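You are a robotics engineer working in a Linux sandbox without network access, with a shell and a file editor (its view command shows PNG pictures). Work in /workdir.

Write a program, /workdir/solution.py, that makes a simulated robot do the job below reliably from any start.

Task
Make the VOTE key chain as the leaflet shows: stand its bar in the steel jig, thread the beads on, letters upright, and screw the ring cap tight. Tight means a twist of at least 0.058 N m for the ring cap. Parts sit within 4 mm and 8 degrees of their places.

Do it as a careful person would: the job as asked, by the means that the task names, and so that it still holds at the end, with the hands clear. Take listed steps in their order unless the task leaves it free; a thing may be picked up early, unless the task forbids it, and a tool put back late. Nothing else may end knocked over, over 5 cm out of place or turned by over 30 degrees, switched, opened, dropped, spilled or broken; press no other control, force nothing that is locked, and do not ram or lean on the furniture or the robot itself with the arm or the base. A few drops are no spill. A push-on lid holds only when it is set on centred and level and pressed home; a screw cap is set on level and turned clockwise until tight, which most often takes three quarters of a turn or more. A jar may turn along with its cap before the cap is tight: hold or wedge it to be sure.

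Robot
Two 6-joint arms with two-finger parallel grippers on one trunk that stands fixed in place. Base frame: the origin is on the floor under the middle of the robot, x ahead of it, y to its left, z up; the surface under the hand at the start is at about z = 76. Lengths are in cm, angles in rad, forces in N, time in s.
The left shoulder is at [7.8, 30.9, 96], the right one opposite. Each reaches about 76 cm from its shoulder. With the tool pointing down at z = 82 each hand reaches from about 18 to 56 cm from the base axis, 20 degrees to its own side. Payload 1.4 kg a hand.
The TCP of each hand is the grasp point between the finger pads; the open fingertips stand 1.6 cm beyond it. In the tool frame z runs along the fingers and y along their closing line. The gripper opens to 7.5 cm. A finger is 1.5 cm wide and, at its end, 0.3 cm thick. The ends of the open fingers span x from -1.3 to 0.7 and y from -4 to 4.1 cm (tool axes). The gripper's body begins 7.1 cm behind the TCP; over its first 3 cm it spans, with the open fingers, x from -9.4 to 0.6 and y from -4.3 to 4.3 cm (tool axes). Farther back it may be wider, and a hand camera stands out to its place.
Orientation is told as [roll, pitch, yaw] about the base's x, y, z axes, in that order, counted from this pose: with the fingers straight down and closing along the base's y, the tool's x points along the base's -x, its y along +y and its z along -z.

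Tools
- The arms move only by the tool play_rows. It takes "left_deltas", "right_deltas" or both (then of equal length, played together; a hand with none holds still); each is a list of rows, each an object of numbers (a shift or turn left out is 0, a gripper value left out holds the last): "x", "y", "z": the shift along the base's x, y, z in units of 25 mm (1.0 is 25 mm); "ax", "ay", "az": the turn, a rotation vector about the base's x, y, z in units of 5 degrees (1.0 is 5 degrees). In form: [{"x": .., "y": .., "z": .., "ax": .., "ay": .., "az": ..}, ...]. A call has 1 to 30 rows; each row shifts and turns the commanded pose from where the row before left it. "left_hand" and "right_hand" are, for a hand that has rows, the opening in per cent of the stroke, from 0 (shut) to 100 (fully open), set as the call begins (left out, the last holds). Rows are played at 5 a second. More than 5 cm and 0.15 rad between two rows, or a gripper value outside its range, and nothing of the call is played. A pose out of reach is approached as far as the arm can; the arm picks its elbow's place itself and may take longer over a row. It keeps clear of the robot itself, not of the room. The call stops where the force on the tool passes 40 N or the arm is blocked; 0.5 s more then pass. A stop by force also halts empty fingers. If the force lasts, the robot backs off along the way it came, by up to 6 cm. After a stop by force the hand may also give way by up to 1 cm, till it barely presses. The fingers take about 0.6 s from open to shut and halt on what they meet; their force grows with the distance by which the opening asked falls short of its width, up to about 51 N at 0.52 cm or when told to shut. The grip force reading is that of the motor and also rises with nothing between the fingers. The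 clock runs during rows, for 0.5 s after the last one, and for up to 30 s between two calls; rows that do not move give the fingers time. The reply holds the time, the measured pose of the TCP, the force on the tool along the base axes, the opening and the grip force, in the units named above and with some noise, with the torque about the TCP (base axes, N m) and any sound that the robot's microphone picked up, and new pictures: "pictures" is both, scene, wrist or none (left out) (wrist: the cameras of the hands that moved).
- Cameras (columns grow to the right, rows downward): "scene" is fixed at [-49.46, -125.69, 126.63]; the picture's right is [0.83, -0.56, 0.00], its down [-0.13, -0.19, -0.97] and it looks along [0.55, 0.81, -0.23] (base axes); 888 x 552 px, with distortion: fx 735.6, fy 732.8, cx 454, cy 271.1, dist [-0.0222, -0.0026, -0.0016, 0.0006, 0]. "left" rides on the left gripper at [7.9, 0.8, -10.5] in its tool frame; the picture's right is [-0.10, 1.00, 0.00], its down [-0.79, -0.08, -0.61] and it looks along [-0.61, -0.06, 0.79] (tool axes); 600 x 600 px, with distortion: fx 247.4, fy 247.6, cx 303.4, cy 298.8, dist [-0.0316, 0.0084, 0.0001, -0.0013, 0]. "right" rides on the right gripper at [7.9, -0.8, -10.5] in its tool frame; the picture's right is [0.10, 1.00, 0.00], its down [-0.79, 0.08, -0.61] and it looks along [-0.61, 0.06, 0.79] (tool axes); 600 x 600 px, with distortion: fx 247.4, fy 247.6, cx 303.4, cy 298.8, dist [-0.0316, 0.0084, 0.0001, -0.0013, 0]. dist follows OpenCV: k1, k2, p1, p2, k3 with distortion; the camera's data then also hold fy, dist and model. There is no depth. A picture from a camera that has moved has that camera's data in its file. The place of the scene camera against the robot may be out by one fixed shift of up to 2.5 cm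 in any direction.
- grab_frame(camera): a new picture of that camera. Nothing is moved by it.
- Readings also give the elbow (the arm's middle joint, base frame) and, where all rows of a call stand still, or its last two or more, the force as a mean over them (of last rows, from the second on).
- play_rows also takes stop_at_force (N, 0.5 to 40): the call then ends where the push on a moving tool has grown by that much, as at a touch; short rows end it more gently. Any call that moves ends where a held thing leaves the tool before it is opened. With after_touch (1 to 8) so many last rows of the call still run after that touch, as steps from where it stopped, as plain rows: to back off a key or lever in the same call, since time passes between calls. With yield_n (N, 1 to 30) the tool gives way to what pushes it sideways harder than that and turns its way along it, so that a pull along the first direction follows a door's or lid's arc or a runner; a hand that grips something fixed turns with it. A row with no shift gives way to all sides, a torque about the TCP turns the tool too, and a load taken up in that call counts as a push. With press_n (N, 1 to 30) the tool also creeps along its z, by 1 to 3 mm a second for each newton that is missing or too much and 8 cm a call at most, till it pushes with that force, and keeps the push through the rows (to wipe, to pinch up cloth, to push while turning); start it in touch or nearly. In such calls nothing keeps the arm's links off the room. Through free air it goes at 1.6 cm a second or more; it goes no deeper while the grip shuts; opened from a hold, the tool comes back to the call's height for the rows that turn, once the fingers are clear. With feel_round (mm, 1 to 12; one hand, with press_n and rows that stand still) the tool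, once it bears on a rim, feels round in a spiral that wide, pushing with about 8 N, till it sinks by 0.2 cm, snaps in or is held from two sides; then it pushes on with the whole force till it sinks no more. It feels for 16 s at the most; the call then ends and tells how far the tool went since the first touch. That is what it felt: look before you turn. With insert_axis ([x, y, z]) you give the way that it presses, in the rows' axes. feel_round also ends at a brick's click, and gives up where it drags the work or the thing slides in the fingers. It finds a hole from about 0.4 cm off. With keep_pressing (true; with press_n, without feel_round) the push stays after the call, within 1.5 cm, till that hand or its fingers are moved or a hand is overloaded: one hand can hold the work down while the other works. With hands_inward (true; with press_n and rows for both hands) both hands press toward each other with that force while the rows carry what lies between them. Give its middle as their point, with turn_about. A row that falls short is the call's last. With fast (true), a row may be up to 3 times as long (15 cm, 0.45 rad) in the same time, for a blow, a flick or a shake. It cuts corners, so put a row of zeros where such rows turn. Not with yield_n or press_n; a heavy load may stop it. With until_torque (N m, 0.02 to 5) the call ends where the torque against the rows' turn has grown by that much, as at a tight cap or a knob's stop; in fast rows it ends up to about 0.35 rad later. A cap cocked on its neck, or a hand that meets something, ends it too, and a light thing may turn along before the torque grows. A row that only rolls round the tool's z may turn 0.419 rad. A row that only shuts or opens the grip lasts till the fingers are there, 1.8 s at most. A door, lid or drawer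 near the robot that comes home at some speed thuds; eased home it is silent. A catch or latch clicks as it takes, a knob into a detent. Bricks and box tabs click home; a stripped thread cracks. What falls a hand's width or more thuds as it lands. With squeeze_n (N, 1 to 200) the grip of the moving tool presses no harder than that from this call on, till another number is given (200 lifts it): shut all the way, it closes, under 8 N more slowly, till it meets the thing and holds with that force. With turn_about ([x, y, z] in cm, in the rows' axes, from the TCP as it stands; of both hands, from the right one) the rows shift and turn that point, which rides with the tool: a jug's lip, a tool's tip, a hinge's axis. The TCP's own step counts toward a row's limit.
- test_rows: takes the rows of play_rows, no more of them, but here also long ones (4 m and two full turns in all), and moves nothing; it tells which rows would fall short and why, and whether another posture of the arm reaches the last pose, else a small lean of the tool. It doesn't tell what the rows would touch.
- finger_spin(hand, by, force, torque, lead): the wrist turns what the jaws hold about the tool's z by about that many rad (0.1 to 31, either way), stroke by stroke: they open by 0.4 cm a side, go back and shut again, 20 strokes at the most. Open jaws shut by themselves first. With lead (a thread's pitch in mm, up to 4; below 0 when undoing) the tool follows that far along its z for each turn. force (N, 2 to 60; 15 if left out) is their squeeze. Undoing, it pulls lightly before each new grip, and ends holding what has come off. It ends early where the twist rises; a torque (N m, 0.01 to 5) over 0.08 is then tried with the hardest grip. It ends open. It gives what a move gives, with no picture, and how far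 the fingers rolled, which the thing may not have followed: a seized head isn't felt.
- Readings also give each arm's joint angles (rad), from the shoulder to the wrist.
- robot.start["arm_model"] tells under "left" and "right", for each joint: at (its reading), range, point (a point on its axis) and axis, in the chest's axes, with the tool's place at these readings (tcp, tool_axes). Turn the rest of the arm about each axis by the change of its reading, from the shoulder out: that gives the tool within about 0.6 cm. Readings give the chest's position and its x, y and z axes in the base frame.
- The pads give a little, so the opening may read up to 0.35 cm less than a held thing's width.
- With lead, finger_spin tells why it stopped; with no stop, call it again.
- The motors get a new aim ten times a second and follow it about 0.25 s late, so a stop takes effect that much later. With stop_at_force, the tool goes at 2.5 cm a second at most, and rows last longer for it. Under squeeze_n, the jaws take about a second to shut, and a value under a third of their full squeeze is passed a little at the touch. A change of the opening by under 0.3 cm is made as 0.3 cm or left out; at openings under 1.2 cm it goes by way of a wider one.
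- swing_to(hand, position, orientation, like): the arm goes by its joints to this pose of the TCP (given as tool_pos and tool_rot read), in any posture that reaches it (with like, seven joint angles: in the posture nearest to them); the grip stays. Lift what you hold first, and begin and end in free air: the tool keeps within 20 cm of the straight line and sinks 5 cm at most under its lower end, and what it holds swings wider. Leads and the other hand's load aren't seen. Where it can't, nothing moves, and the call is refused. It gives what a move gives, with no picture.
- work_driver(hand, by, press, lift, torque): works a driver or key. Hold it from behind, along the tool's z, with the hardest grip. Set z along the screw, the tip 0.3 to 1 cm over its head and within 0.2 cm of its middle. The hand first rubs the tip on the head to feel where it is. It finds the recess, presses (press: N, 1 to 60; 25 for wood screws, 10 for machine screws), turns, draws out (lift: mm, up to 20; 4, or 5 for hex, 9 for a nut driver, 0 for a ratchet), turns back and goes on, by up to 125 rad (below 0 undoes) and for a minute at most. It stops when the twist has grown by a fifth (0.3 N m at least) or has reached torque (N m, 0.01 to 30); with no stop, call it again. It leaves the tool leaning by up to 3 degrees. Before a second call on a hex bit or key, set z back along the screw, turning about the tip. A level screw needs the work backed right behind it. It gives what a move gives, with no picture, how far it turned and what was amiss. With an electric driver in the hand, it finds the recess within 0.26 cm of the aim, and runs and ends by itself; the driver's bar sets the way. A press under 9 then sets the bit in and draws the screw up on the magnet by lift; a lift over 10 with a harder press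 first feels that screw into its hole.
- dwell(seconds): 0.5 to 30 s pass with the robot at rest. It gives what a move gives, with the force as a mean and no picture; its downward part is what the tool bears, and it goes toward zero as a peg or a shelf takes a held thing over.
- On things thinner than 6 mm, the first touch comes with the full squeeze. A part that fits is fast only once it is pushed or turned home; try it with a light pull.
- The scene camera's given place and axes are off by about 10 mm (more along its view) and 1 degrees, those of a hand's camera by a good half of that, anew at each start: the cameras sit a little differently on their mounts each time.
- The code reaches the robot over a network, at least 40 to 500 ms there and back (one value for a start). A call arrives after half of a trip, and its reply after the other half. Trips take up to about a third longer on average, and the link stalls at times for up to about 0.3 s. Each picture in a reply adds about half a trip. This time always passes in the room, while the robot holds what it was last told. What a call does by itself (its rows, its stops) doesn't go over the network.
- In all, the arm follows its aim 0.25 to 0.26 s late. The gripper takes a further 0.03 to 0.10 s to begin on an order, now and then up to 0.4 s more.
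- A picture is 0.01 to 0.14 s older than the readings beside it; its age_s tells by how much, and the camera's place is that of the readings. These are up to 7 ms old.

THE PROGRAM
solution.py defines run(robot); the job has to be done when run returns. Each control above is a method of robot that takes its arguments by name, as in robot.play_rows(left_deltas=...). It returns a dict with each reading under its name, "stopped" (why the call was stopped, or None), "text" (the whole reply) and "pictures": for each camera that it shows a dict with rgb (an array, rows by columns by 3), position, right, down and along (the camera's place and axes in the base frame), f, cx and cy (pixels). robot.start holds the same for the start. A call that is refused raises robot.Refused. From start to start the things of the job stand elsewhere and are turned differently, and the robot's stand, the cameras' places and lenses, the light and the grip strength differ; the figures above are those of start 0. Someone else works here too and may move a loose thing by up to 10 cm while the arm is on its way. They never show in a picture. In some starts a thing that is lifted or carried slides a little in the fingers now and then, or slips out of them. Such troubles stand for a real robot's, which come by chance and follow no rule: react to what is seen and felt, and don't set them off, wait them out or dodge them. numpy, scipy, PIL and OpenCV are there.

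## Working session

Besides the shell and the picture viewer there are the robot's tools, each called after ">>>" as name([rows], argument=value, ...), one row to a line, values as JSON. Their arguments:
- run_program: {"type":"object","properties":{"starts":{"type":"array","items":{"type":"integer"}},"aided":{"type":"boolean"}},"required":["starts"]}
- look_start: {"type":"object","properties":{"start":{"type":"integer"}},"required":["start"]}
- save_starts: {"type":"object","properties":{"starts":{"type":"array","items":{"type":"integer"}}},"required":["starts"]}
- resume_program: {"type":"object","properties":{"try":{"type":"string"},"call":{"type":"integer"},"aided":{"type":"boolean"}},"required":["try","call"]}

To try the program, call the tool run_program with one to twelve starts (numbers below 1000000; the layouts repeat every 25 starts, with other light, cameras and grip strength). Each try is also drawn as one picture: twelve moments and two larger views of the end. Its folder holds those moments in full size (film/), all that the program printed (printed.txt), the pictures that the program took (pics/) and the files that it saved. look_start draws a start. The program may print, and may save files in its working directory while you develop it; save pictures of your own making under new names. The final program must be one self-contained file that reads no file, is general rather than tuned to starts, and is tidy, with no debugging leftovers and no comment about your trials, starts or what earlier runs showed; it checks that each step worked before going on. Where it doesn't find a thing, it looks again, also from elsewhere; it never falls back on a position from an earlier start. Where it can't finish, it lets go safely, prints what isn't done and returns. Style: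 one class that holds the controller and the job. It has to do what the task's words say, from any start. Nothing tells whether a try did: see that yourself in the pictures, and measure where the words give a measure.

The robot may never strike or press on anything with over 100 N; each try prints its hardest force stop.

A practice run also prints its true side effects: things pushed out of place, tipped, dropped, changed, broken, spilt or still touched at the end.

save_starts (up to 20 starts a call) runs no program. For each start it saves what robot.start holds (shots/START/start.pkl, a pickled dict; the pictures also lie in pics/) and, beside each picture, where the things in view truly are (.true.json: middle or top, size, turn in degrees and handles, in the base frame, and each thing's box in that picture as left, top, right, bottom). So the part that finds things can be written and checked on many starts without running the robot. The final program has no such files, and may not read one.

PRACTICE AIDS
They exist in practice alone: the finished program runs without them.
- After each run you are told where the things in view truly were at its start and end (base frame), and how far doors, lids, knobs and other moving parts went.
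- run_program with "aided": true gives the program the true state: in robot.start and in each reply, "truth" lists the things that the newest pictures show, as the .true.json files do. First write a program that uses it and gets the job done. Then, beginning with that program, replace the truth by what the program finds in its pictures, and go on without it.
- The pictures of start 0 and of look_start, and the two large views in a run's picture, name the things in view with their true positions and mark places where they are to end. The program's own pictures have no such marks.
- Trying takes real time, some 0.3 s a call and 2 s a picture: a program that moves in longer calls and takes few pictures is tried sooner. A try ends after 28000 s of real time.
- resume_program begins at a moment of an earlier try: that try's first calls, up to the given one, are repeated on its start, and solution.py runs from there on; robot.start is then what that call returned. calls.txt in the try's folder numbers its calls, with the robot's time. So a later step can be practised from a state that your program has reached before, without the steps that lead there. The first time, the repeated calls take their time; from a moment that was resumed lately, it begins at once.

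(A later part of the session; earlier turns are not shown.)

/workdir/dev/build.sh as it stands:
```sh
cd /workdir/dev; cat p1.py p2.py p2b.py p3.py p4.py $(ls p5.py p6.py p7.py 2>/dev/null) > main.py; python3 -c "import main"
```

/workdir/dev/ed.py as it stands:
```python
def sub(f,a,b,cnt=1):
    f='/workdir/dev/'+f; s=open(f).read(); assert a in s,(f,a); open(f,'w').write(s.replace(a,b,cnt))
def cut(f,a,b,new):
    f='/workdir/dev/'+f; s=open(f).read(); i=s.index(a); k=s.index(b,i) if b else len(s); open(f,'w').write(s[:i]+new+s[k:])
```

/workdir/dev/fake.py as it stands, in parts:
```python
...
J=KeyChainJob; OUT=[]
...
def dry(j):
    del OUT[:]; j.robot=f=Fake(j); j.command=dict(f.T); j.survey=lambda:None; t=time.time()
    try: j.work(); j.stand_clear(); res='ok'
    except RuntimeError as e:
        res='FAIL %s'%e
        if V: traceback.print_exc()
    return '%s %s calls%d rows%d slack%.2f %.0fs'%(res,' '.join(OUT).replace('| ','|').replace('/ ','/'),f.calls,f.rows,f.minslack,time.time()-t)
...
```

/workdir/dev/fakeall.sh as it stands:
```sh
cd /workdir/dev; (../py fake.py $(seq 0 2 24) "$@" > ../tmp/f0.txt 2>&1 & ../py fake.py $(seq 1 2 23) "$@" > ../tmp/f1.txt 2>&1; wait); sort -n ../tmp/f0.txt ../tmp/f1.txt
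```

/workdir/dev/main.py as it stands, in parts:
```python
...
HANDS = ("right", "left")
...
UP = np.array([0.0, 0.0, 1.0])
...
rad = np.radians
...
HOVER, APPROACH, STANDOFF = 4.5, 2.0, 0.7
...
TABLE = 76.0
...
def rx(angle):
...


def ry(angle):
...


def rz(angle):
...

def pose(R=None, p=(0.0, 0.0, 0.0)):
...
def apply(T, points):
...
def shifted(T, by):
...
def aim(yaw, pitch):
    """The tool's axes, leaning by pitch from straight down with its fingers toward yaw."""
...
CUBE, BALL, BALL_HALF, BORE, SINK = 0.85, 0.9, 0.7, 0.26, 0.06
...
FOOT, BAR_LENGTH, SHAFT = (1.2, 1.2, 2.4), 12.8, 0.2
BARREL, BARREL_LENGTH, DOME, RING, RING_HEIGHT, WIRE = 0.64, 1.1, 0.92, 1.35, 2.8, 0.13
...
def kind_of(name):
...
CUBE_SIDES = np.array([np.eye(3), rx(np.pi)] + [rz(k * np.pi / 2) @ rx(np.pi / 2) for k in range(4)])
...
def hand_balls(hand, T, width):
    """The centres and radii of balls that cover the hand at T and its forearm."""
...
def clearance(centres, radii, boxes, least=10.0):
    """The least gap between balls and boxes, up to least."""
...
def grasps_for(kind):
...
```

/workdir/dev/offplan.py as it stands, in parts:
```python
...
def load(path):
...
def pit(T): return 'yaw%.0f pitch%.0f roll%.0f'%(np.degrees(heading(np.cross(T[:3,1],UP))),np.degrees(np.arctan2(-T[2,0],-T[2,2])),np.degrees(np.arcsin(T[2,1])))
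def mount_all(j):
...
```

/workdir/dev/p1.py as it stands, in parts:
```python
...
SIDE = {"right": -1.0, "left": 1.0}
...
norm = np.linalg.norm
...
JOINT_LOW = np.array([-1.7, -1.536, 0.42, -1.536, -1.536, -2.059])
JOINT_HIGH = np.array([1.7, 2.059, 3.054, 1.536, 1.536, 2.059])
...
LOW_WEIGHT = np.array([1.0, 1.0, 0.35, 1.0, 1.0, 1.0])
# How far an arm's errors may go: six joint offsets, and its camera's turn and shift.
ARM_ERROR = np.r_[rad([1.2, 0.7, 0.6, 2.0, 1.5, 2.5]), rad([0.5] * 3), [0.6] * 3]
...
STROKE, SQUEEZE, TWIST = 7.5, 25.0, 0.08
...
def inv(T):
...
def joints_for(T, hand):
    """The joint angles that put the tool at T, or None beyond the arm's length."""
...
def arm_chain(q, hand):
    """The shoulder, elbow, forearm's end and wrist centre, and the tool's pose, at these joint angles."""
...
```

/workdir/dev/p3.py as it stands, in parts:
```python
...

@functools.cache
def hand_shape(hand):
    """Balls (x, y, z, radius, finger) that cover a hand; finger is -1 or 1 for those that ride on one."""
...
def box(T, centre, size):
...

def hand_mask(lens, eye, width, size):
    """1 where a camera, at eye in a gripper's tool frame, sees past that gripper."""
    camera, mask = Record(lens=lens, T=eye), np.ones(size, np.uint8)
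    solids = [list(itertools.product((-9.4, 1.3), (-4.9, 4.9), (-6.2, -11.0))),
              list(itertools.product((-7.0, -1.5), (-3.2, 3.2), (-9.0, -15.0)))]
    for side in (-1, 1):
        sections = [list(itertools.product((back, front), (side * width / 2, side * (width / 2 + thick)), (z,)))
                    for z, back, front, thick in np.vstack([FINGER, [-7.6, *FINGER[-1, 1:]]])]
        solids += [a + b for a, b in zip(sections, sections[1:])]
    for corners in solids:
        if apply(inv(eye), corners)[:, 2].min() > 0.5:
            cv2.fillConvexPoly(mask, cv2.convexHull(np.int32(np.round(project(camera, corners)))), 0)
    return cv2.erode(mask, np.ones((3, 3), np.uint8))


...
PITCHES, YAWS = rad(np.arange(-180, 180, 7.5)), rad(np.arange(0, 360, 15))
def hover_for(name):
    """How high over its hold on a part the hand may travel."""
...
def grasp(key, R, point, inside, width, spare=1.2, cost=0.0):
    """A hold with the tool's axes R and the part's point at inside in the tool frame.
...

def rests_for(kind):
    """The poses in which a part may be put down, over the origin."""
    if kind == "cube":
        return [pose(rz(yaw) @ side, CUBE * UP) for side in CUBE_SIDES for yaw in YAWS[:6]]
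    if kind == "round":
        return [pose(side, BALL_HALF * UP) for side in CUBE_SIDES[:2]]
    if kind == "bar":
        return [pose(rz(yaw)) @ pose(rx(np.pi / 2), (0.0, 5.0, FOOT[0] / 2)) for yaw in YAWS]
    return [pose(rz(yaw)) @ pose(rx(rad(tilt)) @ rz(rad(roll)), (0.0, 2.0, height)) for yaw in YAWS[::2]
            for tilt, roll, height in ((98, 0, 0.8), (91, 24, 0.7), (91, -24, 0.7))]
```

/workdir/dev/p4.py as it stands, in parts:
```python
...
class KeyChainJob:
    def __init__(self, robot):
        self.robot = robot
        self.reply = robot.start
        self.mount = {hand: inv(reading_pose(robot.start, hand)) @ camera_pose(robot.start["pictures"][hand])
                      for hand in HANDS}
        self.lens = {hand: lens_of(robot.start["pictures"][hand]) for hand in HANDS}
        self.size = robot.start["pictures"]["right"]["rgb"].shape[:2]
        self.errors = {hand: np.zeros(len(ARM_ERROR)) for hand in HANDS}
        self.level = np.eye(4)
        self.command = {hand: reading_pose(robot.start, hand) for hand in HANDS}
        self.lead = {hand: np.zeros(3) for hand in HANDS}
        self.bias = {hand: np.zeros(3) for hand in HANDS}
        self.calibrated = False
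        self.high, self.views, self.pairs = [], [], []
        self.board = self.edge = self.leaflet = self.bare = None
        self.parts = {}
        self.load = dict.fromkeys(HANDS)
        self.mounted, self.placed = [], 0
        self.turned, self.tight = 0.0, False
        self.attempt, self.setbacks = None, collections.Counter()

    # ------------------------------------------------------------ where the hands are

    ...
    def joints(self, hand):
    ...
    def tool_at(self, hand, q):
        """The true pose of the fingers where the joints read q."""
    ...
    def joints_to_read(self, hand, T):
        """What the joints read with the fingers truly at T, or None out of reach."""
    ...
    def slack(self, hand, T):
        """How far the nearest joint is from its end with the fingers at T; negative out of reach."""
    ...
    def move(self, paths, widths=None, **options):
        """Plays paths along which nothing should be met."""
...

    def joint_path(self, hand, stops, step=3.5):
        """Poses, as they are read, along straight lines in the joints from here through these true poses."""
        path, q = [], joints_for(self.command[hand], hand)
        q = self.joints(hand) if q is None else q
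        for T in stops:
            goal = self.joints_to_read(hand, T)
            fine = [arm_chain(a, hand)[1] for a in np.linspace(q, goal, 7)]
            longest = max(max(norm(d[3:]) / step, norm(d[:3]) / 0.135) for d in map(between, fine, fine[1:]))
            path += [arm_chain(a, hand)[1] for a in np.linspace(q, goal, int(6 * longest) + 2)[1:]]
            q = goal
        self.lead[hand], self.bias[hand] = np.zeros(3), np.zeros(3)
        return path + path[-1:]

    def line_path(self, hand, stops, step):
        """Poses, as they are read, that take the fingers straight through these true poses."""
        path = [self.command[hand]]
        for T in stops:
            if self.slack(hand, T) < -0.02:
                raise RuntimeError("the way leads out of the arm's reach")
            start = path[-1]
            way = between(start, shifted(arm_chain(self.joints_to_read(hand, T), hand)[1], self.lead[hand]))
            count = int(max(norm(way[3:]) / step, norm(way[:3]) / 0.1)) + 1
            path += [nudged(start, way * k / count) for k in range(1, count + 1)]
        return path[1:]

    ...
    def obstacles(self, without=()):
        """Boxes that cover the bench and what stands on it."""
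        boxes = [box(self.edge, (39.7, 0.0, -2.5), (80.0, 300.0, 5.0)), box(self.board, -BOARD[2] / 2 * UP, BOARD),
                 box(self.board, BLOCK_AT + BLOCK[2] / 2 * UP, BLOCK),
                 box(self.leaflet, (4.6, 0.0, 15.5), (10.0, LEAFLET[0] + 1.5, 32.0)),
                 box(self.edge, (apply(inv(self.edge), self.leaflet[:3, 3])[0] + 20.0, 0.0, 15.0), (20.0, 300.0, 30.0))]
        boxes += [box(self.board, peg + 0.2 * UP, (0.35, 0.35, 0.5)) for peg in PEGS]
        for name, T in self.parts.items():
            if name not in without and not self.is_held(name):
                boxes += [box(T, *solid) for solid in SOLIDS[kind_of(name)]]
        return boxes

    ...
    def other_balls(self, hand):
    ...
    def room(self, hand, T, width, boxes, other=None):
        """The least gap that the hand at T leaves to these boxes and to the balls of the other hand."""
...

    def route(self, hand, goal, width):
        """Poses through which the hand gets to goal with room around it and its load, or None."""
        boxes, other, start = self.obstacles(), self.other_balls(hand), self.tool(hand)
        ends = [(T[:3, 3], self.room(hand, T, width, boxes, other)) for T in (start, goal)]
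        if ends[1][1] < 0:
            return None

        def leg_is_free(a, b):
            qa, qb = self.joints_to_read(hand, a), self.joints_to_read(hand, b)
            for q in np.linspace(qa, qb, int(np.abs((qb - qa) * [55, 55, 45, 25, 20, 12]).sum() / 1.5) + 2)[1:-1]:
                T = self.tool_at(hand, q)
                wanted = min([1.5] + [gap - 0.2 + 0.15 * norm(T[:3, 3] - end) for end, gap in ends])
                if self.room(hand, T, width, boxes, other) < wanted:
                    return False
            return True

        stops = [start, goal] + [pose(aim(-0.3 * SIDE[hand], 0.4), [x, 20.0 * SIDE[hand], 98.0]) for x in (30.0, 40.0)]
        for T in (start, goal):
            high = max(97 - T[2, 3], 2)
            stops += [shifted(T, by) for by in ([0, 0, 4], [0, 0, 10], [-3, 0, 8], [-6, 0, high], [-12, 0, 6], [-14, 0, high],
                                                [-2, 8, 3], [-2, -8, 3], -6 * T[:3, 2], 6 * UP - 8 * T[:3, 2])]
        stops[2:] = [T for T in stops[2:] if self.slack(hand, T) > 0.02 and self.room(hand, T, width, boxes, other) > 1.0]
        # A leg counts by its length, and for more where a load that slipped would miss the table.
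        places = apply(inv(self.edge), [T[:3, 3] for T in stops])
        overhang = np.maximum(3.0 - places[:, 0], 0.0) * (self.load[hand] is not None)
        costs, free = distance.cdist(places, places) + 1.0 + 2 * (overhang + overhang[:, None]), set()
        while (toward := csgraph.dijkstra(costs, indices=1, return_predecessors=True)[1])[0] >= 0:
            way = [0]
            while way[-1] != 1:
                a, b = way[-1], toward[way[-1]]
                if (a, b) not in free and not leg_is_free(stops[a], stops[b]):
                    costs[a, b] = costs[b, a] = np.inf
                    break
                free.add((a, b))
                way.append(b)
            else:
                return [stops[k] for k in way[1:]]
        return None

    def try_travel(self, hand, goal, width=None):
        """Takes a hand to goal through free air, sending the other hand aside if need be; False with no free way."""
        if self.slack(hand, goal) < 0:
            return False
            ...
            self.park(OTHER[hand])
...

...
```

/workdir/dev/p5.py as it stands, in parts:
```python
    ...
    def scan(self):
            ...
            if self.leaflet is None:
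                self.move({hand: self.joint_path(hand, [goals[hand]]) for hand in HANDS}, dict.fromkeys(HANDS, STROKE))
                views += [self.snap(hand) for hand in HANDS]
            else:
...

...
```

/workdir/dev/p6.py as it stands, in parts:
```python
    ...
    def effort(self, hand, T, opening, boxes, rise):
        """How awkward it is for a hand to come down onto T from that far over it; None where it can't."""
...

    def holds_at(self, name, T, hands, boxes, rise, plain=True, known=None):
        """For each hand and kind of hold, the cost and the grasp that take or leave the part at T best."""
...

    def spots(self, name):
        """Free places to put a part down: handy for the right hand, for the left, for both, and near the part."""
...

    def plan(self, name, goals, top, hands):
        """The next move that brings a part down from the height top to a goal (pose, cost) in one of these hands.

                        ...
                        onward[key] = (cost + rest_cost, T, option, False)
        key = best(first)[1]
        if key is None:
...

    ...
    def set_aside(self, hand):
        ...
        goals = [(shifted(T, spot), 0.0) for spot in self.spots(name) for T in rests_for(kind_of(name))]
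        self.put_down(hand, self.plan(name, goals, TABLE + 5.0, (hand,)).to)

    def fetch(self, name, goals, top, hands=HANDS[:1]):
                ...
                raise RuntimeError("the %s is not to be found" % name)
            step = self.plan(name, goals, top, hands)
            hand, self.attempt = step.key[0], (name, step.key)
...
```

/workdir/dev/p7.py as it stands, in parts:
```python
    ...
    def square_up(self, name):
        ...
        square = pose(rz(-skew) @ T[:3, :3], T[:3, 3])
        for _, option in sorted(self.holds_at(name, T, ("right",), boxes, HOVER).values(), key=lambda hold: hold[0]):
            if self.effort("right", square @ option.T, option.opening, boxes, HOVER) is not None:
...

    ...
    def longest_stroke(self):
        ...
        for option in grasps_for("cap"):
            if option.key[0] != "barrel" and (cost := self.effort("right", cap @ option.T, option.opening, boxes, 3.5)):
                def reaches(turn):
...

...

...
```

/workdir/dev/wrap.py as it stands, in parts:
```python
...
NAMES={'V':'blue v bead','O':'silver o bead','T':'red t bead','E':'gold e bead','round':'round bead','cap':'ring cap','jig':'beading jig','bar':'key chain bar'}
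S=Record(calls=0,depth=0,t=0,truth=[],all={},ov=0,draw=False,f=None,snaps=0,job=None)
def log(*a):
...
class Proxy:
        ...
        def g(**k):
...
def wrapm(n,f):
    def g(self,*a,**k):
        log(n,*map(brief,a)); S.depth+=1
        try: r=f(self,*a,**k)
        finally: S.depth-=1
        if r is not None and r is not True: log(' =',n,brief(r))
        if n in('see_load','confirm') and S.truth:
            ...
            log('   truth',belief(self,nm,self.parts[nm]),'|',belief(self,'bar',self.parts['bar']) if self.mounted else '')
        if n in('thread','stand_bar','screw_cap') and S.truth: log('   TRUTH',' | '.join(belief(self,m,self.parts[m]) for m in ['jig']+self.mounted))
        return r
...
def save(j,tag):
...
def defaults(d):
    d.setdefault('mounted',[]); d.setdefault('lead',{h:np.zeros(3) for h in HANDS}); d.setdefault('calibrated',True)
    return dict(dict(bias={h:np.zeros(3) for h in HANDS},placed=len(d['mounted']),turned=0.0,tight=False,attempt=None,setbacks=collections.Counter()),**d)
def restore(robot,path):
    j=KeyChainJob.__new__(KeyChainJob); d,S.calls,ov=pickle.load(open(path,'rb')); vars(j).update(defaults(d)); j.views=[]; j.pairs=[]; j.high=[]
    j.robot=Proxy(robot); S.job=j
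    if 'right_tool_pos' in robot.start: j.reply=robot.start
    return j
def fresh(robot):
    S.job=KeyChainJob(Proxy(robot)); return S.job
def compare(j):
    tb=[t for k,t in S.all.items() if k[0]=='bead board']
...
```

```bash
cd /workdir/dev; cat > /tmp/t.py <<'EOF'
from fake import *
def boxname(j,name):
    return ['table','board','block','leaf','wall']+['peg']*7+[n for n in j.parts if n!=name for s in SOLIDS[kind_of(n)]]
for s,name in ((0,'cap'),(10,'cap'),(12,'cap'),(13,'cap'),(16,'cap'),(3,'last round')):
    j=load(s); keep=j.parts[name]; mount_all(j); j.parts[name]=T=keep
    B=j.obstacles([name]); N=boxname(j,name)
    print(s,name,T[:3,3],'axis',T[:3,2],'ringplane',T[:3,0],'in board',apply(inv(j.board),T[:3,3]),'leaf',apply(inv(j.leaflet),T[:3,3]))
    out=[]
    for o in grasps_for(kind_of(name)):
        tool=T@o.T
        if tool[2,2]>0.2: continue
        for h in HANDS:
            sl=min(j.slack(h,tool),j.slack(h,shifted(tool,HOVER*UP)))
            if sl<0.0: continue
            c,r=hand_balls(h,tool,o.opening); g=[clearance(c,r,[b]) for b in B]
            out.append((min(g),h[0],o.key,o.cost,pit(tool),'sl%.2f'%sl,N[int(np.argmin(g))],np.sort(g)[1].round(2),N[np.argsort(g)[1]]))
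    out.sort(key=lambda o:-o[0])
    for o in out[:7]: print('   %.2f'%o[0],*o[1:])
EOF
../py /tmp/t.py
```

```text
0 cap [46.87 -5.02 76.68] axis [-0.21 -0.98 -0.03] ringplane [ 0.92 -0.19 -0.35] in board [-6.93 -6.88 -0.12] leaf [-1.3   4.09  0.29]
   -0.24 r ('barrel', 12, 9) 0.5 yaw77 pitch2 roll-24 sl0.35 leaf -0.22 table
   -0.24 l ('barrel', 12, 9) 0.5 yaw77 pitch2 roll-24 sl0.04 leaf -0.22 table
   -0.27 r ('barrel', 13, 9) 0.5 yaw77 pitch9 roll-24 sl0.42 table -0.2 leaf
   -0.27 r ('barrel', 11, 9) 0.5 yaw77 pitch-6 roll-24 sl0.28 leaf -0.26 table
   -0.27 l ('barrel', 11, 9) 0.5 yaw77 pitch-6 roll-24 sl0.09 leaf -0.26 table
   -0.28 l ('barrel', 37, 9) 0.5 yaw-103 pitch6 roll24 sl0.29 leaf -0.24 table
   -0.29 l ('barrel', 38, 9) 0.5 yaw-103 pitch13 roll24 sl0.34 leaf -0.29 table
10 cap [42.03 -2.87 76.73] axis [0.99 0.14 0.01] ringplane [-0.13  0.9   0.41] in board [-13.64   3.94  -0.07] leaf [-11.63  -2.71  -3.01]
   -0.14 r ('barrel', 36, 6) 0.5 yaw8 pitch1 roll24 sl0.31 table -0.01 board
   -0.19 r ('barrel', 37, 6) 0.5 yaw8 pitch8 roll24 sl0.39 table 0.02 board
   -0.19 r ('barrel', 35, 6) 0.5 yaw8 pitch-7 roll24 sl0.22 table -0.01 board
   -0.22 r ('barrel', 38, 5) 0.5 yaw8 pitch16 roll9 sl0.39 board 0.04 table
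   -0.22 l ('barrel', 38, 5) 0.5 yaw8 pitch16 roll9 sl0.11 board 0.04 table
   -0.22 r ('barrel', 41, 4) 0.5 yaw8 pitch38 roll-6 sl0.50 board 0.01 table
   -0.22 l ('barrel', 41, 4) 0.5 yaw8 pitch38 roll-6 sl0.44 board 0.01 table
12 cap [ 48.02 -10.7   77.65] axis [-0.87 -0.48 -0.13] ringplane [ 0.5  -0.86 -0.14] in board [-7.14 -1.16  0.85] leaf [-6.7   4.26 -0.44]
   -0.28 l ('barrel', 37, 9) 0.5 yaw-156 pitch-2 roll37 sl0.17 board -0.13 block
   -0.29 r ('barrel', 11, 9) 0.5 yaw24 pitch2 roll-37 sl0.06 board -0.12 block
   -0.29 l ('barrel', 11, 9) 0.5 yaw24 pitch2 roll-37 sl0.29 board -0.12 block
   -0.30 l ('barrel', 38, 9) 0.5 yaw-156 pitch6 roll37 sl0.11 board -0.11 block
   -0.30 l ('barrel', 36, 8) 0.0 yaw-154 pitch-8 roll22 sl0.23 block -0.19 board
   -0.30 l ('barrel', 36, 8) 0.5 yaw-154 pitch-8 roll22 sl0.23 block -0.08 board
   -0.31 r ('barrel', 13, 8) 0.0 yaw26 pitch15 roll-22 sl0.34 block -0.26 board
13 cap [53.01 12.   76.68] axis [-0.86 -0.48  0.18] ringplane [ 0.47 -0.88 -0.11] in board [-2.18 -6.76 -0.12] leaf [-1.56  8.78  0.21]
   -0.45 l ('barrel', 14, 10) 0.5 yaw43 pitch-2 roll-53 sl0.53 table -0.37 board
   -0.69 l ('barrel', 14, 10) 0.0 yaw43 pitch-2 roll-53 sl0.53 table -0.32 board
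   -1.31 l ('barrel', 34, 11) 0.0 yaw-126 pitch11 roll67 sl0.32 board -0.82 table
   -1.31 l ('barrel', 34, 11) 0.5 yaw-126 pitch11 roll67 sl0.32 board -0.54 table
   -1.35 l ('barrel', 35, 11) 0.0 yaw-126 pitch19 roll67 sl0.27 board -0.83 table
   -1.35 l ('barrel', 35, 11) 0.5 yaw-126 pitch19 roll67 sl0.27 board -0.65 table
   -1.37 l ('barrel', 36, 11) 0.0 yaw-126 pitch26 roll67 sl0.19 board -1.01 leaf
16 cap [51.37  2.41 76.64] axis [-0.81 -0.56  0.19] ringplane [ 0.55 -0.83 -0.11] in board [-3.24 -6.58 -0.16] leaf [-1.69  7.71  0.13]
   -0.49 l ('barrel', 14, 10) 0.5 yaw49 pitch-3 roll-52 sl0.54 table -0.4 board
   -0.57 l ('ring edges', 30) 0.0 yaw-146 pitch-34 roll-6 sl0.18 block -0.37 board
   -0.69 l ('ring edges', 29) 0.0 yaw-146 pitch-42 roll-6 sl0.20 board -0.57 block
   -0.72 l ('barrel', 14, 10) 0.0 yaw49 pitch-3 roll-52 sl0.54 table -0.34 board
   -1.14 l ('barrel', 14, 9) 0.0 yaw43 pitch1 roll-38 sl0.45 leaf -0.54 table
   -1.14 l ('barrel', 14, 9) 0.5 yaw43 pitch1 roll-38 sl0.45 leaf -0.36 table
   -1.30 l ('barrel', 34, 11) 0.0 yaw-119 pitch13 roll66 sl0.34 board -0.85 table
3 last round [52.45 21.37 76.84] axis [-0.11  0.98  0.17] ringplane [-0.99 -0.1  -0.05] in board [ 5.24 -7.4   0.04] leaf [-1.02 16.18  0.55]
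   -0.57 l ('waist', 14) 0.5 yaw-94 pitch1 roll47 sl0.63 table -0.45 leaf
   -0.57 l ('waist', 34) 0.5 yaw86 pitch-1 roll-47 sl0.50 table -0.46 leaf
   -0.59 l ('waist', 35) 0.5 yaw86 pitch7 roll-47 sl0.45 table -0.43 leaf
   -0.60 l ('waist', 15) 0.5 yaw-94 pitch8 roll47 sl0.62 table -0.49 leaf
   -0.61 l ('waist', 13) 0.5 yaw-94 pitch-7 roll47 sl0.60 table -0.44 leaf
   -0.62 l ('waist', 33) 0.5 yaw86 pitch-8 roll-47 sl0.54 table -0.53 leaf
   -0.62 l ('waist', 36) 0.5 yaw86 pitch14 roll-47 sl0.39 table -0.48 leaf
```

```bash
cd /workdir/dev; cat > /tmp/e5.py <<'EOF'
from ed import *
cut('p3.py','@functools.cache\ndef grasps_for','def rests_for','''def cap_grasps():
    """Holds on the cap's barrel, across its ring from above, and on the ring's wire with one finger in the ring."""
    found = []
    for k, pitch in enumerate(PITCHES):
        if rad(70) < abs(pitch) < rad(130):
            for (j, yaw), (spare, cost) in itertools.product(enumerate(YAWS), ((1.2, 0.0), (0.6, 0.5))):
                barrel = (grasp(("barrel", k, j % 12), aim(yaw, pitch), height * UP, (0.1, 0.0, 1.2), 2 * BARREL, spare, cost)
                          for height in (0.6, 0.45, 0.3))
                found += itertools.islice(filter(clears_ring, barrel), 1)
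        elif rad(-10) < pitch < rad(50):
            how = (RING_HEIGHT * UP, (0.0, 0.0, 0.8))
            found += [grasp(("ring flat", k), aim(yaw, pitch), *how, 2 * WIRE, 1.6) for yaw in YAWS[::12]]
            found += [grasp(("ring edges", k), aim(yaw, pitch), *how, 2 * (RING + WIRE)) for yaw in YAWS[6::12]]
    for key in itertools.product(["wire"], range(-90, 91, 30), (0, 180), (-20, 0, 20), (-25, 0, 12, 25)):
        along, flip, roll, pitch = rad(key[1:])
        for side in (rz(0.0), rz(np.pi)):
            R = side @ ry(along) @ rx(np.pi / 2)
            found.append(grasp(key, R @ rx(roll) @ aim(flip, pitch), RING_HEIGHT * UP + RING * R[:, 1], (0.05, 0.0, 1.3),
                               2 * WIRE + 0.1, 0.8))
    return found


@functools.cache
def grasps_for(kind):
    if kind == "cap":
        return cap_grasps()
    found, centre = [], np.zeros(3)
    for k, pitch in enumerate(PITCHES):
        level, across = [aim(yaw, pitch) for yaw in YAWS], [rx(s * np.pi / 2) @ aim(0.0, pitch) for s in (-1, 1)]
        if kind == "cube":
            for depth, spare, cost in ((1.15, 1.2, 0.0), (1.15, 0.6, 0.5), (1.55, 0.8, 0.8), (1.85, 0.6, 1.5)):
                how = (centre, (0.1, 0.0, depth), 2 * CUBE, spare, cost)
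                found += [grasp(("letters", k), R, *how) for R in level[::6]]
                found += [grasp(("holes", s, k % 12), R, *how) for s, R in enumerate(across)]
        elif kind == "round":
            for spare, cost in ((1.2, 0.0), (0.6, 0.5)):
                found += [grasp(("waist", k), R, centre, (0.15, 0.0, 1.15), 2 * BALL, spare, cost) for R in level]
                found += [grasp(("holes",), R, centre, (0.15, 0.0, 1.25), 2 * BALL_HALF, spare, cost) for R in across]
        else:
            found += [grasp(("shaft", k, j % 6), R, 7.0 * UP, (0.0, 0.0, 0.5), 2 * SHAFT, 1.6) for j, R in enumerate(level)]
    return found


''')
sub('p3.py','''        return [pose(side, BALL_HALF * UP) for side in CUBE_SIDES[:2]]''','''        lying = [pose(rz(yaw) @ CUBE_SIDES[2], BALL * UP) for yaw in YAWS[:12:3]]
        return lying + [pose(side, BALL_HALF * UP) for side in CUBE_SIDES[:2]]''')
sub('p4.py','box(self.leaflet, (4.6, 0.0, 15.5)','box(self.leaflet, (4.85, 0.0, 15.5)')
cut('p6.py','    def holds_at','    def spots','''    def holds_at(self, name, T, keys, boxes, rise, plain=True, known=None):
        """For each of these pairs of hand and kind of hold, the cost and the grasp that take or leave a part at T best."""
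        found, known = {}, {} if known is None else known
        for option in grasps_for(kind_of(name)):
            up = T[2, :3] @ option.T[:3, :3]
            if up[2] > 0.2 or abs(up[1]) > 0.6 or (plain and option.cost):
                continue
            for key in keys.intersection(itertools.product(HANDS, [option.key])):
                extra, tool = option.cost + 4.0 * self.setbacks[name, key], T @ option.T
                if key in found and found[key][0] < extra + 2.0:
                    continue
                mark = (key[0], option.opening, (tool[:3].round(2) + 0.0).tobytes())
                if mark not in known:
                    known[mark] = self.effort(key[0], tool, option.opening, boxes, rise)
                if known[mark] is not None and known[mark] + extra < found.get(key, (np.inf,))[0]:
                    found[key] = (known[mark] + extra, option)
        return found

''')
cut('p6.py','    def plan(','        key = best(first)[1]','''    def plan(self, name, goals, top, keys):
        """The next move that brings a part down from the height top to a goal (pose, cost) in one of these holds.

        It names a hand, its grasp, where to take the part and whether that is the goal or a rest on the way.
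        """
        boxes, onward, known = self.obstacles([name]), {}, {}
        for T, extra in goals:
            for key, (cost, option) in self.holds_at(name, T, keys, boxes, top - T[2, 3]).items():
                if cost + extra < onward.get(key, (np.inf,))[0]:
                    onward[key] = (cost + extra, T, option, True)
        first = {(hand, load.grasp.key): (0.0, load.grasp) for hand, load in self.load.items() if load is not None}
        first = first or self.holds_at(name, self.parts[name], holds_of(name), boxes, hover_for(name), False)

        def best(holds):
            return min([(cost + onward[key][0], key) for key, (cost, _) in holds.items() if key in onward],
                       default=(np.inf, None))

        for useful, enough in ((set(first) | set(onward), 7.5), (holds_of(name), 18.0)):
            if best(first)[0] < enough:
                break
            rests = [shifted(T, spot) for spot in self.spots(name) for T in rests_for(kind_of(name))]
            rests = [(T, self.holds_at(name, T, useful, boxes, hover_for(name), True, known)) for T in rests]
            for T, holds in rests * 3:
                rest_cost = best(holds)[0] + 3.0
                for key, (cost, option) in holds.items():
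                    if cost + rest_cost < onward.get(key, (np.inf,))[0]:
                        onward[key] = (cost + rest_cost, T, option, False)
''')
sub('p3.py','def rests_for','''def holds_of(name, hands=HANDS, without=()):
    """The pairs of hand and kind of hold that there are for a part."""
    return {(hand, option.key) for hand in hands for option in grasps_for(kind_of(name)) if option.key[0] not in without}


def rests_for''')
sub('p6.py','self.plan(name, goals, TABLE + 5.0, (hand,))','self.plan(name, goals, TABLE + 5.0, holds_of(name))')
sub('p6.py','self.plan(name, goals, top, hands)','self.plan(name, goals, top, holds_of(name, hands, ("holes", "wire")))')
sub('p7.py','''        for _, option in sorted(self.holds_at(name, T, ("right",), boxes, HOVER).values(), key=lambda hold: hold[0]):''',
'''        holds = self.holds_at(name, T, holds_of(name, ["right"]), boxes, HOVER)
        for _, option in sorted(holds.values(), key=lambda hold: hold[0]):''')
sub('p7.py','''if option.key[0] != "barrel" and''','''if "ring" in option.key[0] and''')
EOF
../py /tmp/e5.py && bash build.sh; sed -i 's/^        if V: traceback.print_exc()/        if V: res+=" @"+">".join(f.name for f in traceback.extract_tb(e.__traceback__) if f.name not in("g","dry"))/' fake.py;  (../py fake.py 0 10 12 13 6 -v > ../tmp/f0.txt 2>&1 & ../py fake.py 16 3 18 20 -v > ../tmp/f1.txt 2>&1; wait); cat ../tmp/f0.txt ../tmp/f1.txt | sed 's/bar:r.*lastR/../'
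```

```text
0 ok ..:r waist yaw-5 pitch30 roll-0 [p30 yaw35 pitch30 roll-0] cap:r barrel yaw77 pitch17 roll-9(c0.5) [p-75 yaw-100 pitch-75 roll0] ///////// calls185 rows1777 slack0.03 36s
10 ok ..:r waist yaw41 pitch30 roll-0 [p30 yaw49 pitch30 roll-0] cap:l wire yaw8 pitch26 roll4 WD-0.10 cap:l barrel yaw60 pitch-1 roll-6 [p90 yaw-86 pitch90 roll-0] ||||||||| calls226 rows2057 slack0.04 40s
12 FAIL no free way for the right hand @work>screw_cap>travel ..:r waist yaw-8 pitch15 roll0 [p15 yaw11 pitch15 roll0] cap:r wire yaw27 pitch20 roll-12 WD-0.10 cap:r barrel yaw-30 pitch16 roll-6 [p-75 yaw-109 pitch-75 roll-0] calls125 rows1133 slack0.23 31s
13 ok ..:r waist yaw40 pitch52 roll0(c0.5) [p52 yaw14 pitch52 roll-0] cap:l wire yaw-63 pitch19 roll10 WD-0.10 cap:l barrel yaw-90 pitch-1 roll6 [p90 yaw-1 pitch90 roll-0] WD-0.02 ||||||||| calls211 rows1873 slack0.07 36s
6 FAIL no free way for the right hand @work>thread>feed>travel ..:r waist yaw-84 pitch15 roll0 calls105 rows944 slack0.02 30s
16 ok ..:r waist yaw98 pitch45 roll-0 [p45 yaw30 pitch45 roll0] cap:l wire yaw-86 pitch25 roll7 WD-0.09 cap:l barrel yaw-90 pitch-1 roll6 [p90 yaw-75 pitch90 roll0] WD-0.02 //////// calls190 rows1745 slack0.03 36s
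3 ok ..:r waist yaw45 pitch60 roll-0 [p-30 yaw142 pitch-30 roll0] cap:l wire yaw-82 pitch10 roll-3 WD-0.12 cap:l barrel yaw-90 pitch-16 roll-0 [p83 yaw-68 pitch83 roll0] /|/|/|/|/|/|/|/| calls271 rows2122 slack0.05 43s
18 FAIL no free way for the right hand @work>thread>feed>travel ..:r waist yaw91 pitch37 roll-0 calls88 rows698 slack0.07 20s
20 FAIL no free way for the right hand @work>screw_cap>travel ..:r waist yaw-64 pitch15 roll0 [p15 yaw51 pitch15 roll-0] cap:r barrel yaw14 pitch35 roll-7 [p-75 yaw-99 pitch-75 roll0] calls113 rows1109 slack0.09 28s
```

```bash
cd /workdir/dev; cat > /tmp/t.py <<'EOF'
from fake import *
_r=J.route; L=[]
def route(s,h,g,w):
    r=_r(s,h,g,w); b=s.obstacles(); o=s.other_balls(h)
    L.append(' '.join(map(str,(h,s.tool(h)[:3,3],pit(s.tool(h)),np.degrees(s.joints(h)).round(),'->',g[:3,3],pit(g),np.degrees(s.joints_to_read(h,g)).round(),'w%.1f'%w,'gaps %.2f %.2f / %.2f %.2f'%(s.room(h,s.tool(h),w,b),s.room(h,g,w,b),s.room(h,s.tool(h),w,[],o),s.room(h,g,w,[],o)),None if r is None else len(r))))); return r
J.route=route
for a in sys.argv[1:]:
    j=load(int(a)); print(a,dry(j)[:40],'leaflet',j.leaflet[:3,3],'jig',j.parts['jig'][:3,3]); print('\n'.join(L[-2:]))
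    j.robot=None; pickle.dump((vars(j),0,0),open('/workdir/tmp/stuck%s.pkl'%a,'wb'))
EOF
(../py /tmp/t.py 12 6 > ../tmp/f0.txt 2>&1 & ../py /tmp/t.py 18 20 > ../tmp/f1.txt 2>&1; wait); cat ../tmp/f0.txt ../tmp/f1.txt
```

```text
12 FAIL no free way for the right hand bar: leaflet [ 54.57 -14.88  76.  ] jig [ 46.31 -28.25  78.2 ]
right [ 44.61 -33.15  89.57] yaw-109 pitch-75 roll0 [-31.  54.  89.  75.  71.  58.] -> [ 46.23 -28.32  96.14] yaw41 pitch7 roll0 [  3.  33.  66.  78.   4. -32.] w4.2 gaps 2.85 1.31 / 3.00 3.00 None
right [ 44.61 -33.15  89.57] yaw-109 pitch-75 roll0 [-31.  54.  89.  75.  71.  58.] -> [ 46.23 -28.32  96.14] yaw41 pitch7 roll0 [  3.  33.  66.  78.   4. -32.] w4.2 gaps 2.85 1.31 / 3.00 3.00 None
Traceback (most recent call last):
  File "/tmp/t.py", line 9, in <module>
    j.robot=None; pickle.dump((vars(j),0,0),open('/workdir/tmp/stuck%s.pkl'%a,'wb'))
                  ~~~~~~~~~~~^^^^^^^^^^^^^^^^^^^^^^^^^^^^^^^^^^^^^^^^^^^^^^^^^^^^^^^
AttributeError: Can't get local object 'dry.<locals>.<lambda>'
18 FAIL no free way for the right hand bar: leaflet [59.53 -3.92 76.  ] jig [ 53.42 -17.89  78.2 ]
right [54.04 -0.29 81.47] yaw91 pitch37 roll-0 [ 24.  67.  42.  56.  36. -60.] -> [ 52.89 -17.67  93.31] yaw-22 pitch37 roll-0 [ 18.  30.  82.  42. -22.  35.] w1.8 gaps 1.34 2.06 / 3.00 3.00 None
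right [54.04 -0.29 81.47] yaw91 pitch37 roll-0 [ 24.  67.  42.  56.  36. -60.] -> [ 52.89 -17.67  93.31] yaw-22 pitch37 roll-0 [ 18.  30.  82.  42. -22.  35.] w1.8 gaps 1.34 2.06 / 3.00 3.00 None
Traceback (most recent call last):
  File "/tmp/t.py", line 9, in <module>
    j.robot=None; pickle.dump((vars(j),0,0),open('/workdir/tmp/stuck%s.pkl'%a,'wb'))
                  ~~~~~~~~~~~^^^^^^^^^^^^^^^^^^^^^^^^^^^^^^^^^^^^^^^^^^^^^^^^^^^^^^^
AttributeError: Can't get local object 'dry.<locals>.<lambda>'
```

```bash
cd /workdir/dev; cat > /tmp/e6.py <<'EOF'
from ed import *
cut('p4.py','    def route(','    def try_travel','''    def route(self, hand, goal, width):
        """Joint angles through which the hand gets to goal with room around it and its load, or None."""
        boxes, other, start = self.obstacles(), self.other_balls(hand), self.tool(hand)
        ends = [(T[:3, 3], self.room(hand, T, width, boxes, other)) for T in (start, goal)]
        if ends[1][1] < 0:
            return None

        def is_free(q):
            T = self.tool_at(hand, q)
            wanted = min([1.5] + [gap - 0.2 + 0.15 * norm(T[:3, 3] - end) for end, gap in ends])
            return self.room(hand, T, width, boxes, other) >= wanted

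        def leg_is_free(a, b):
            return all(map(is_free, np.linspace(a, b, int(np.abs(b - a) @ LEVERS / 1.5) + 2)[1:-1]))

        vias = [pose(aim(-0.3 * SIDE[hand], 0.4), [x, 20.0 * SIDE[hand], 98.0]) for x in (30.0, 40.0)]
        for T in (start, goal):
            high = max(97 - T[2, 3], 2)
            vias += [shifted(T, by) for by in ([0, 0, 4], [0, 0, 10], [-3, 0, 8], [-6, 0, high], [-12, 0, 6], -6 * T[:3, 2])]
        stops = [self.joints(hand), self.joints_to_read(hand, goal)]
        vias = [self.joints_to_read(hand, T) for T in vias if self.slack(hand, T) > 0.02]
        for _ in range(3):
            stops += filter(is_free, vias)
            # A leg counts by its length, and for more where a load that slipped would miss the table.
            places = apply(inv(self.edge), [self.tool_at(hand, q)[:3, 3] for q in stops])
            overhang = np.maximum(3.0 - places[:, 0], 0.0) * (self.load[hand] is not None)
            costs = distance.cdist(stops, stops, w=LEVERS ** 2) + 1.0 + 2 * (overhang + overhang[:, None])
            if way := cheapest_way(costs, lambda a, b: leg_is_free(stops[a], stops[b])):
                return [stops[k] for k in way]
            shares = self.random.choice([0.0, 0.0, 0.3, 0.7, 1.0, 1.0], (50, 1))
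            vias = stops[0] + shares * (stops[1] - stops[0]) + 0.3 * self.random.standard_normal((50, 6))
            vias = np.clip(vias, JOINT_LOW + 0.1 / LOW_WEIGHT, JOINT_HIGH - 0.1)
        return None

''')
sub('p1.py','''# How far an arm's errors''','''# About how far each joint moves the hand for a radian.
LEVERS = np.array([55.0, 55.0, 45.0, 25.0, 20.0, 12.0])
# How far an arm's errors''')
sub('p3.py','def hand_mask','''def cheapest_way(costs, is_free):
    """The stops that follow stop 0 on the cheapest way to stop 1 over free legs, or None if none is soon found."""
    free = set()
    for _ in range(300):
        toward, way = csgraph.dijkstra(costs, indices=1, return_predecessors=True)[1], [0]
        while toward[way[-1]] >= 0:
            way.append(toward[way[-1]])
        for leg in zip(way, way[1:]):
            if leg not in free and not is_free(*leg):
                costs[leg] = costs[leg[::-1]] = np.inf
                break
            free.add(leg)
        else:
            return way[1:] or None
    return None


def hand_mask''')
cut('p4.py','    def joint_path','    def line_path','''    def joint_path(self, hand, stops, step=3.5):
        """Poses, as they are read, along straight lines in the joints from here through these joint angles."""
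        path, q = [], joints_for(self.command[hand], hand)
        q = self.joints(hand) if q is None else q
        for goal in stops:
            fine = [arm_chain(a, hand)[1] for a in np.linspace(q, goal, 13)]
            longest = max(max(norm(d[3:]) / step, norm(d[:3]) / 0.135) for d in map(between, fine, fine[1:]))
            path += [arm_chain(a, hand)[1] for a in np.linspace(q, goal, int(12 * longest) + 2)[1:]] + fine[-1:]
            q = goal
        self.lead[hand], self.bias[hand] = np.zeros(3), np.zeros(3)
        return path

''')
sub('p4.py','''        self.attempt, self.setbacks = None, collections.Counter()
''','''        self.attempt, self.setbacks = None, collections.Counter()
        self.random = np.random.default_rng(0)
''')
sub('p5.py','''                self.move({hand: self.joint_path(hand, [goals[hand]]) for hand in HANDS}, dict.fromkeys(HANDS, STROKE))
''','''                paths = {hand: self.joint_path(hand, [self.joints_to_read(hand, goals[hand])]) for hand in HANDS}
                self.move(paths, dict.fromkeys(HANDS, STROKE))
''')
sub('wrap.py','setbacks=collections.Counter()','setbacks=collections.Counter(),random=np.random.default_rng(0)')
EOF
../py /tmp/e6.py && bash build.sh; timeout 575 bash fakeall.sh
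```

```text
0 ok bar:r [p22] firstR:r [p52] E:r [p37] T:r [p30] O:r [p30] V:r [p22] lastR:r [p30] cap:r(c0.5) [p-75] ///////// calls186 rows1821 slack0.03 33s
1 ok bar:r [p30] firstR:r [p52] E:r [p45] T:r [p52] O:r [p52] V:r [p37] lastR:r [p37] cap:l [p90] ||//||//||/ calls194 rows1682 slack0.02 28s
2 ok bar:r [p30] firstR:r [p38 drop1.8] E:r [p38] T:r [p-15] O:r [p45] V:r [p30] lastR:r [p30] cap:r [p-82] |/|/|/|/|/|/|/|/| calls232 rows2020 slack0.08 31s
3 ok bar:r [p37] firstR:r [p45] E:r(c0.8) [p45] T:r [p75] O:l O:r [p22] V:r [p30] lastR:l(c0.5) lastR:r [p-30] cap:l WD-0.12 cap:l [p83] /|/|/|/|/|/|/|/| calls271 rows2164 slack0.05 38s
4 ok bar:r [p30] firstR:r [p52] E:r [p37] T:r [p45] O:r [p45] V:r(c0.8) [p45] lastR:r [p22] cap:r [p-75] //////// calls176 rows1630 slack0.07 30s
5 ok bar:r [p30] firstR:r [p52] E:l E:r [p37] T:r(c0.5) [p37] O:r [p-23] V:r [p30] lastR:r [p30] cap:r [p90] |||||||| calls193 rows1784 slack0.04 31s
6 ok bar:r [p23] firstR:r [p53] E:l E:r [p-52] T:r [p23] O:r(c0.8) [p23] V:r [p-23] lastR:r [p15] cap:l cap:l [p82] //////// calls205 rows1904 slack0.10 44s
7 ok bar:r [p30] firstR:r [p52] E:r [p37] T:l T:r [p-23] O:r [p45] V:r(c1.5) [p67] lastR:r [p37] cap:r [p30] |||||||| calls191 rows1745 slack0.05 39s
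8 ok bar:r [p30] firstR:r [p52] E:r [p37] T:l T:r [p30] O:l O:r [p68] V:r [p30] lastR:r [p-15] cap:l WD-0.10 cap:l [p90] ||||||||| calls226 rows2089 slack0.04 43s
9 ok bar:r [p30] firstR:r [p52] E:r [p37] T:r [p30] O:l O:r [p22] V:r [p30] lastR:r [p30] cap:r(c0.5) [p90] ||||||||| calls199 rows1869 slack0.04 41s
10 ok bar:r [p30] firstR:r [p53] E:r [p37] T:r [p-30] O:l O:r [p23] V:l(c0.8) V:r [p22] lastR:r [p30] cap:l WD-0.10 cap:l [p90] ||||||||| calls226 rows2102 slack0.04 35s
11 ok bar:r [p30] firstR:r [p45] E:r [p37] T:l(c0.8) T:r [p30] O:r(c0.8) [p37] V:r(c0.8) [p22] lastR:r [p22] cap:l(c0.5) [p90] WD-0.03 //////// calls192 rows1682 slack0.05 33s
12 ok bar:r [p30] firstR:r [p53] E:r [p-30] T:r [p38] O:r [p38] V:r [p23] lastR:r [p15] cap:r WD-0.10 cap:r [p-75] ///////// calls198 rows1939 slack0.04 36s
13 ok bar:r [p37] firstR:r [p52] E:r [p37] T:r(c1.5) [p37] O:l O:r [p68] V:r [p45] lastR:r(c0.5) [p52] cap:l WD-0.10 cap:l [p90] WD-0.02 ||||||||| calls211 rows1911 slack0.07 39s
14 ok bar:r [p37] firstR:r [p37 drop1.8] E:r [p45] T:l T:r [p23] O:r [p67] V:r [p37] lastR:r [p37] cap:l [p-75] ///////// calls197 rows1788 slack0.06 29s
15 ok bar:r [p30] firstR:r [p37 drop1.8] E:r [p37] T:r(c1.5) [p45] O:r [p45] V:r [p30] lastR:r [p30] cap:r [p82] |WD-0.12 |WD-0.12 |WD-0.12 |WD-0.12 |WD-0.12 |WD-0.12 |WD-0.12 | calls178 rows1738 slack0.03 27s
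16 ok bar:r [p30] firstR:r [p45] E:r [p37] T:r [p37] O:r [p37] V:r [p45] lastR:r [p45] cap:l WD-0.09 cap:l [p90] WD-0.02 //////// calls191 rows1801 slack0.03 44s
17 ok bar:r [p30] firstR:r [p45] E:r [p37] T:r [p45] O:l O:r [p22] V:r [p30] lastR:r [p23] cap:r [p90] /|/|/|/|/|/|/|/| calls239 rows2035 slack0.09 31s
18 ok bar:r [p38] firstR:r [p53] E:r [p38] T:r [p45] O:r [p38] V:r [p53] lastR:r [p37] cap:r WD-0.12 cap:r [p-75] |/|/|/|/|/|/|/|/| calls245 rows1945 slack0.06 28s
19 ok bar:r [p30] firstR:r [p45] E:r [p37] T:r(c0.8) [p22] O:r [p37] V:r [p30] lastR:r [p30] cap:l [p83] //////// calls176 rows1652 slack0.20 30s
20 ok bar:r [p30] firstR:r [p45] E:r [p37] T:r(c1.5) [p22] O:r [p67] V:r [p30] lastR:r [p15] cap:r [p-75] //////// calls179 rows1845 slack0.02 34s
21 ok bar:r [p30] firstR:r [p53] E:r [p37] T:r [p52] O:r [p37] V:l V:r [p67] lastR:r [p22] cap:r [p-75 NOOBS] |WD-0.12 |/WD-0.12 /|WD-0.12 |/WD-0.12 /WD-0.12 /WD-0.12 / calls200 rows1820 slack0.04 31s
22 ok bar:r [p30] firstR:r [p45] E:r [p37] T:r [p37] O:l(c0.5) O:r [p68] V:r [p30] lastR:r [p-60 NOOBS] cap:r(c0.5) [p90] //////// calls188 rows1864 slack0.03 30s
23 ok bar:r [p38] firstR:r [p53] E:r [p45] T:r [p68] O:l O:r [p30] V:r [p45] lastR:l lastR:r [p30] cap:l(c0.5) [p82] |/|/|/|/|/|/|/|/ calls254 rows2031 slack0.11 37s
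24 ok bar:r [p30] firstR:r [p45] E:r [p37] T:r(c0.5) [p37] O:l O:r [p30] V:r(c0.8) [p22] lastR:r [p37] cap:r cap:r [p82] /|/|/|/|/|/|/|/| calls257 rows2153 slack0.04 36s
```

```bash
cd /workdir
cat > /tmp/e7.py <<'EOF'
from ed import *
sub('wrap.py',"""        if n in('thread','stand_bar','screw_cap') and S.truth""","""        if n=='survey':
            r0=compare(self); S.draw=True
        if n in('survey','thread','stand_bar','set_cap') and S.ck: save(self,n+str(len(self.mounted))+'_%d'%S.calls)
        if n in('thread','stand_bar','set_cap','screw_cap','square_up') and S.truth""")
sub('wrap.py',"""        try: r=f(self,*a,**k)
        finally: S.depth-=1
""","""        if n=='survey': S.draw=False
        try: r=f(self,*a,**k)
        except Exception as e:
            if S.depth==1: log('!!',repr(e),'@','>'.join(x.name for x in traceback.extract_tb(e.__traceback__) if x.name!='g')); S.draw=True
            raise
        finally: S.depth-=1
""")
sub('wrap.py',"snaps=0,","snaps=0,ck=False,")
sub('wrap.py',"""def fresh(robot):
""","""def fresh(robot):
    S.ck=True
""")
sub('wrap.py',"j.robot=Proxy(robot); S.job=j","j.robot=Proxy(robot); S.job=j; S.ck=S.draw=True")
EOF
./py /tmp/e7.py; cat > solution.py <<'EOF'
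import sys; sys.path.insert(0,'/workdir/dev')
from wrap import *
@guarded
def run(robot):
    fresh(robot).run()
EOF
bash dev/build.sh; df -h /workdir | tail -1; du -sh runs
```

```text
/dev/vda        252G  3.9G   78G   5% /
2.5G	runs
```

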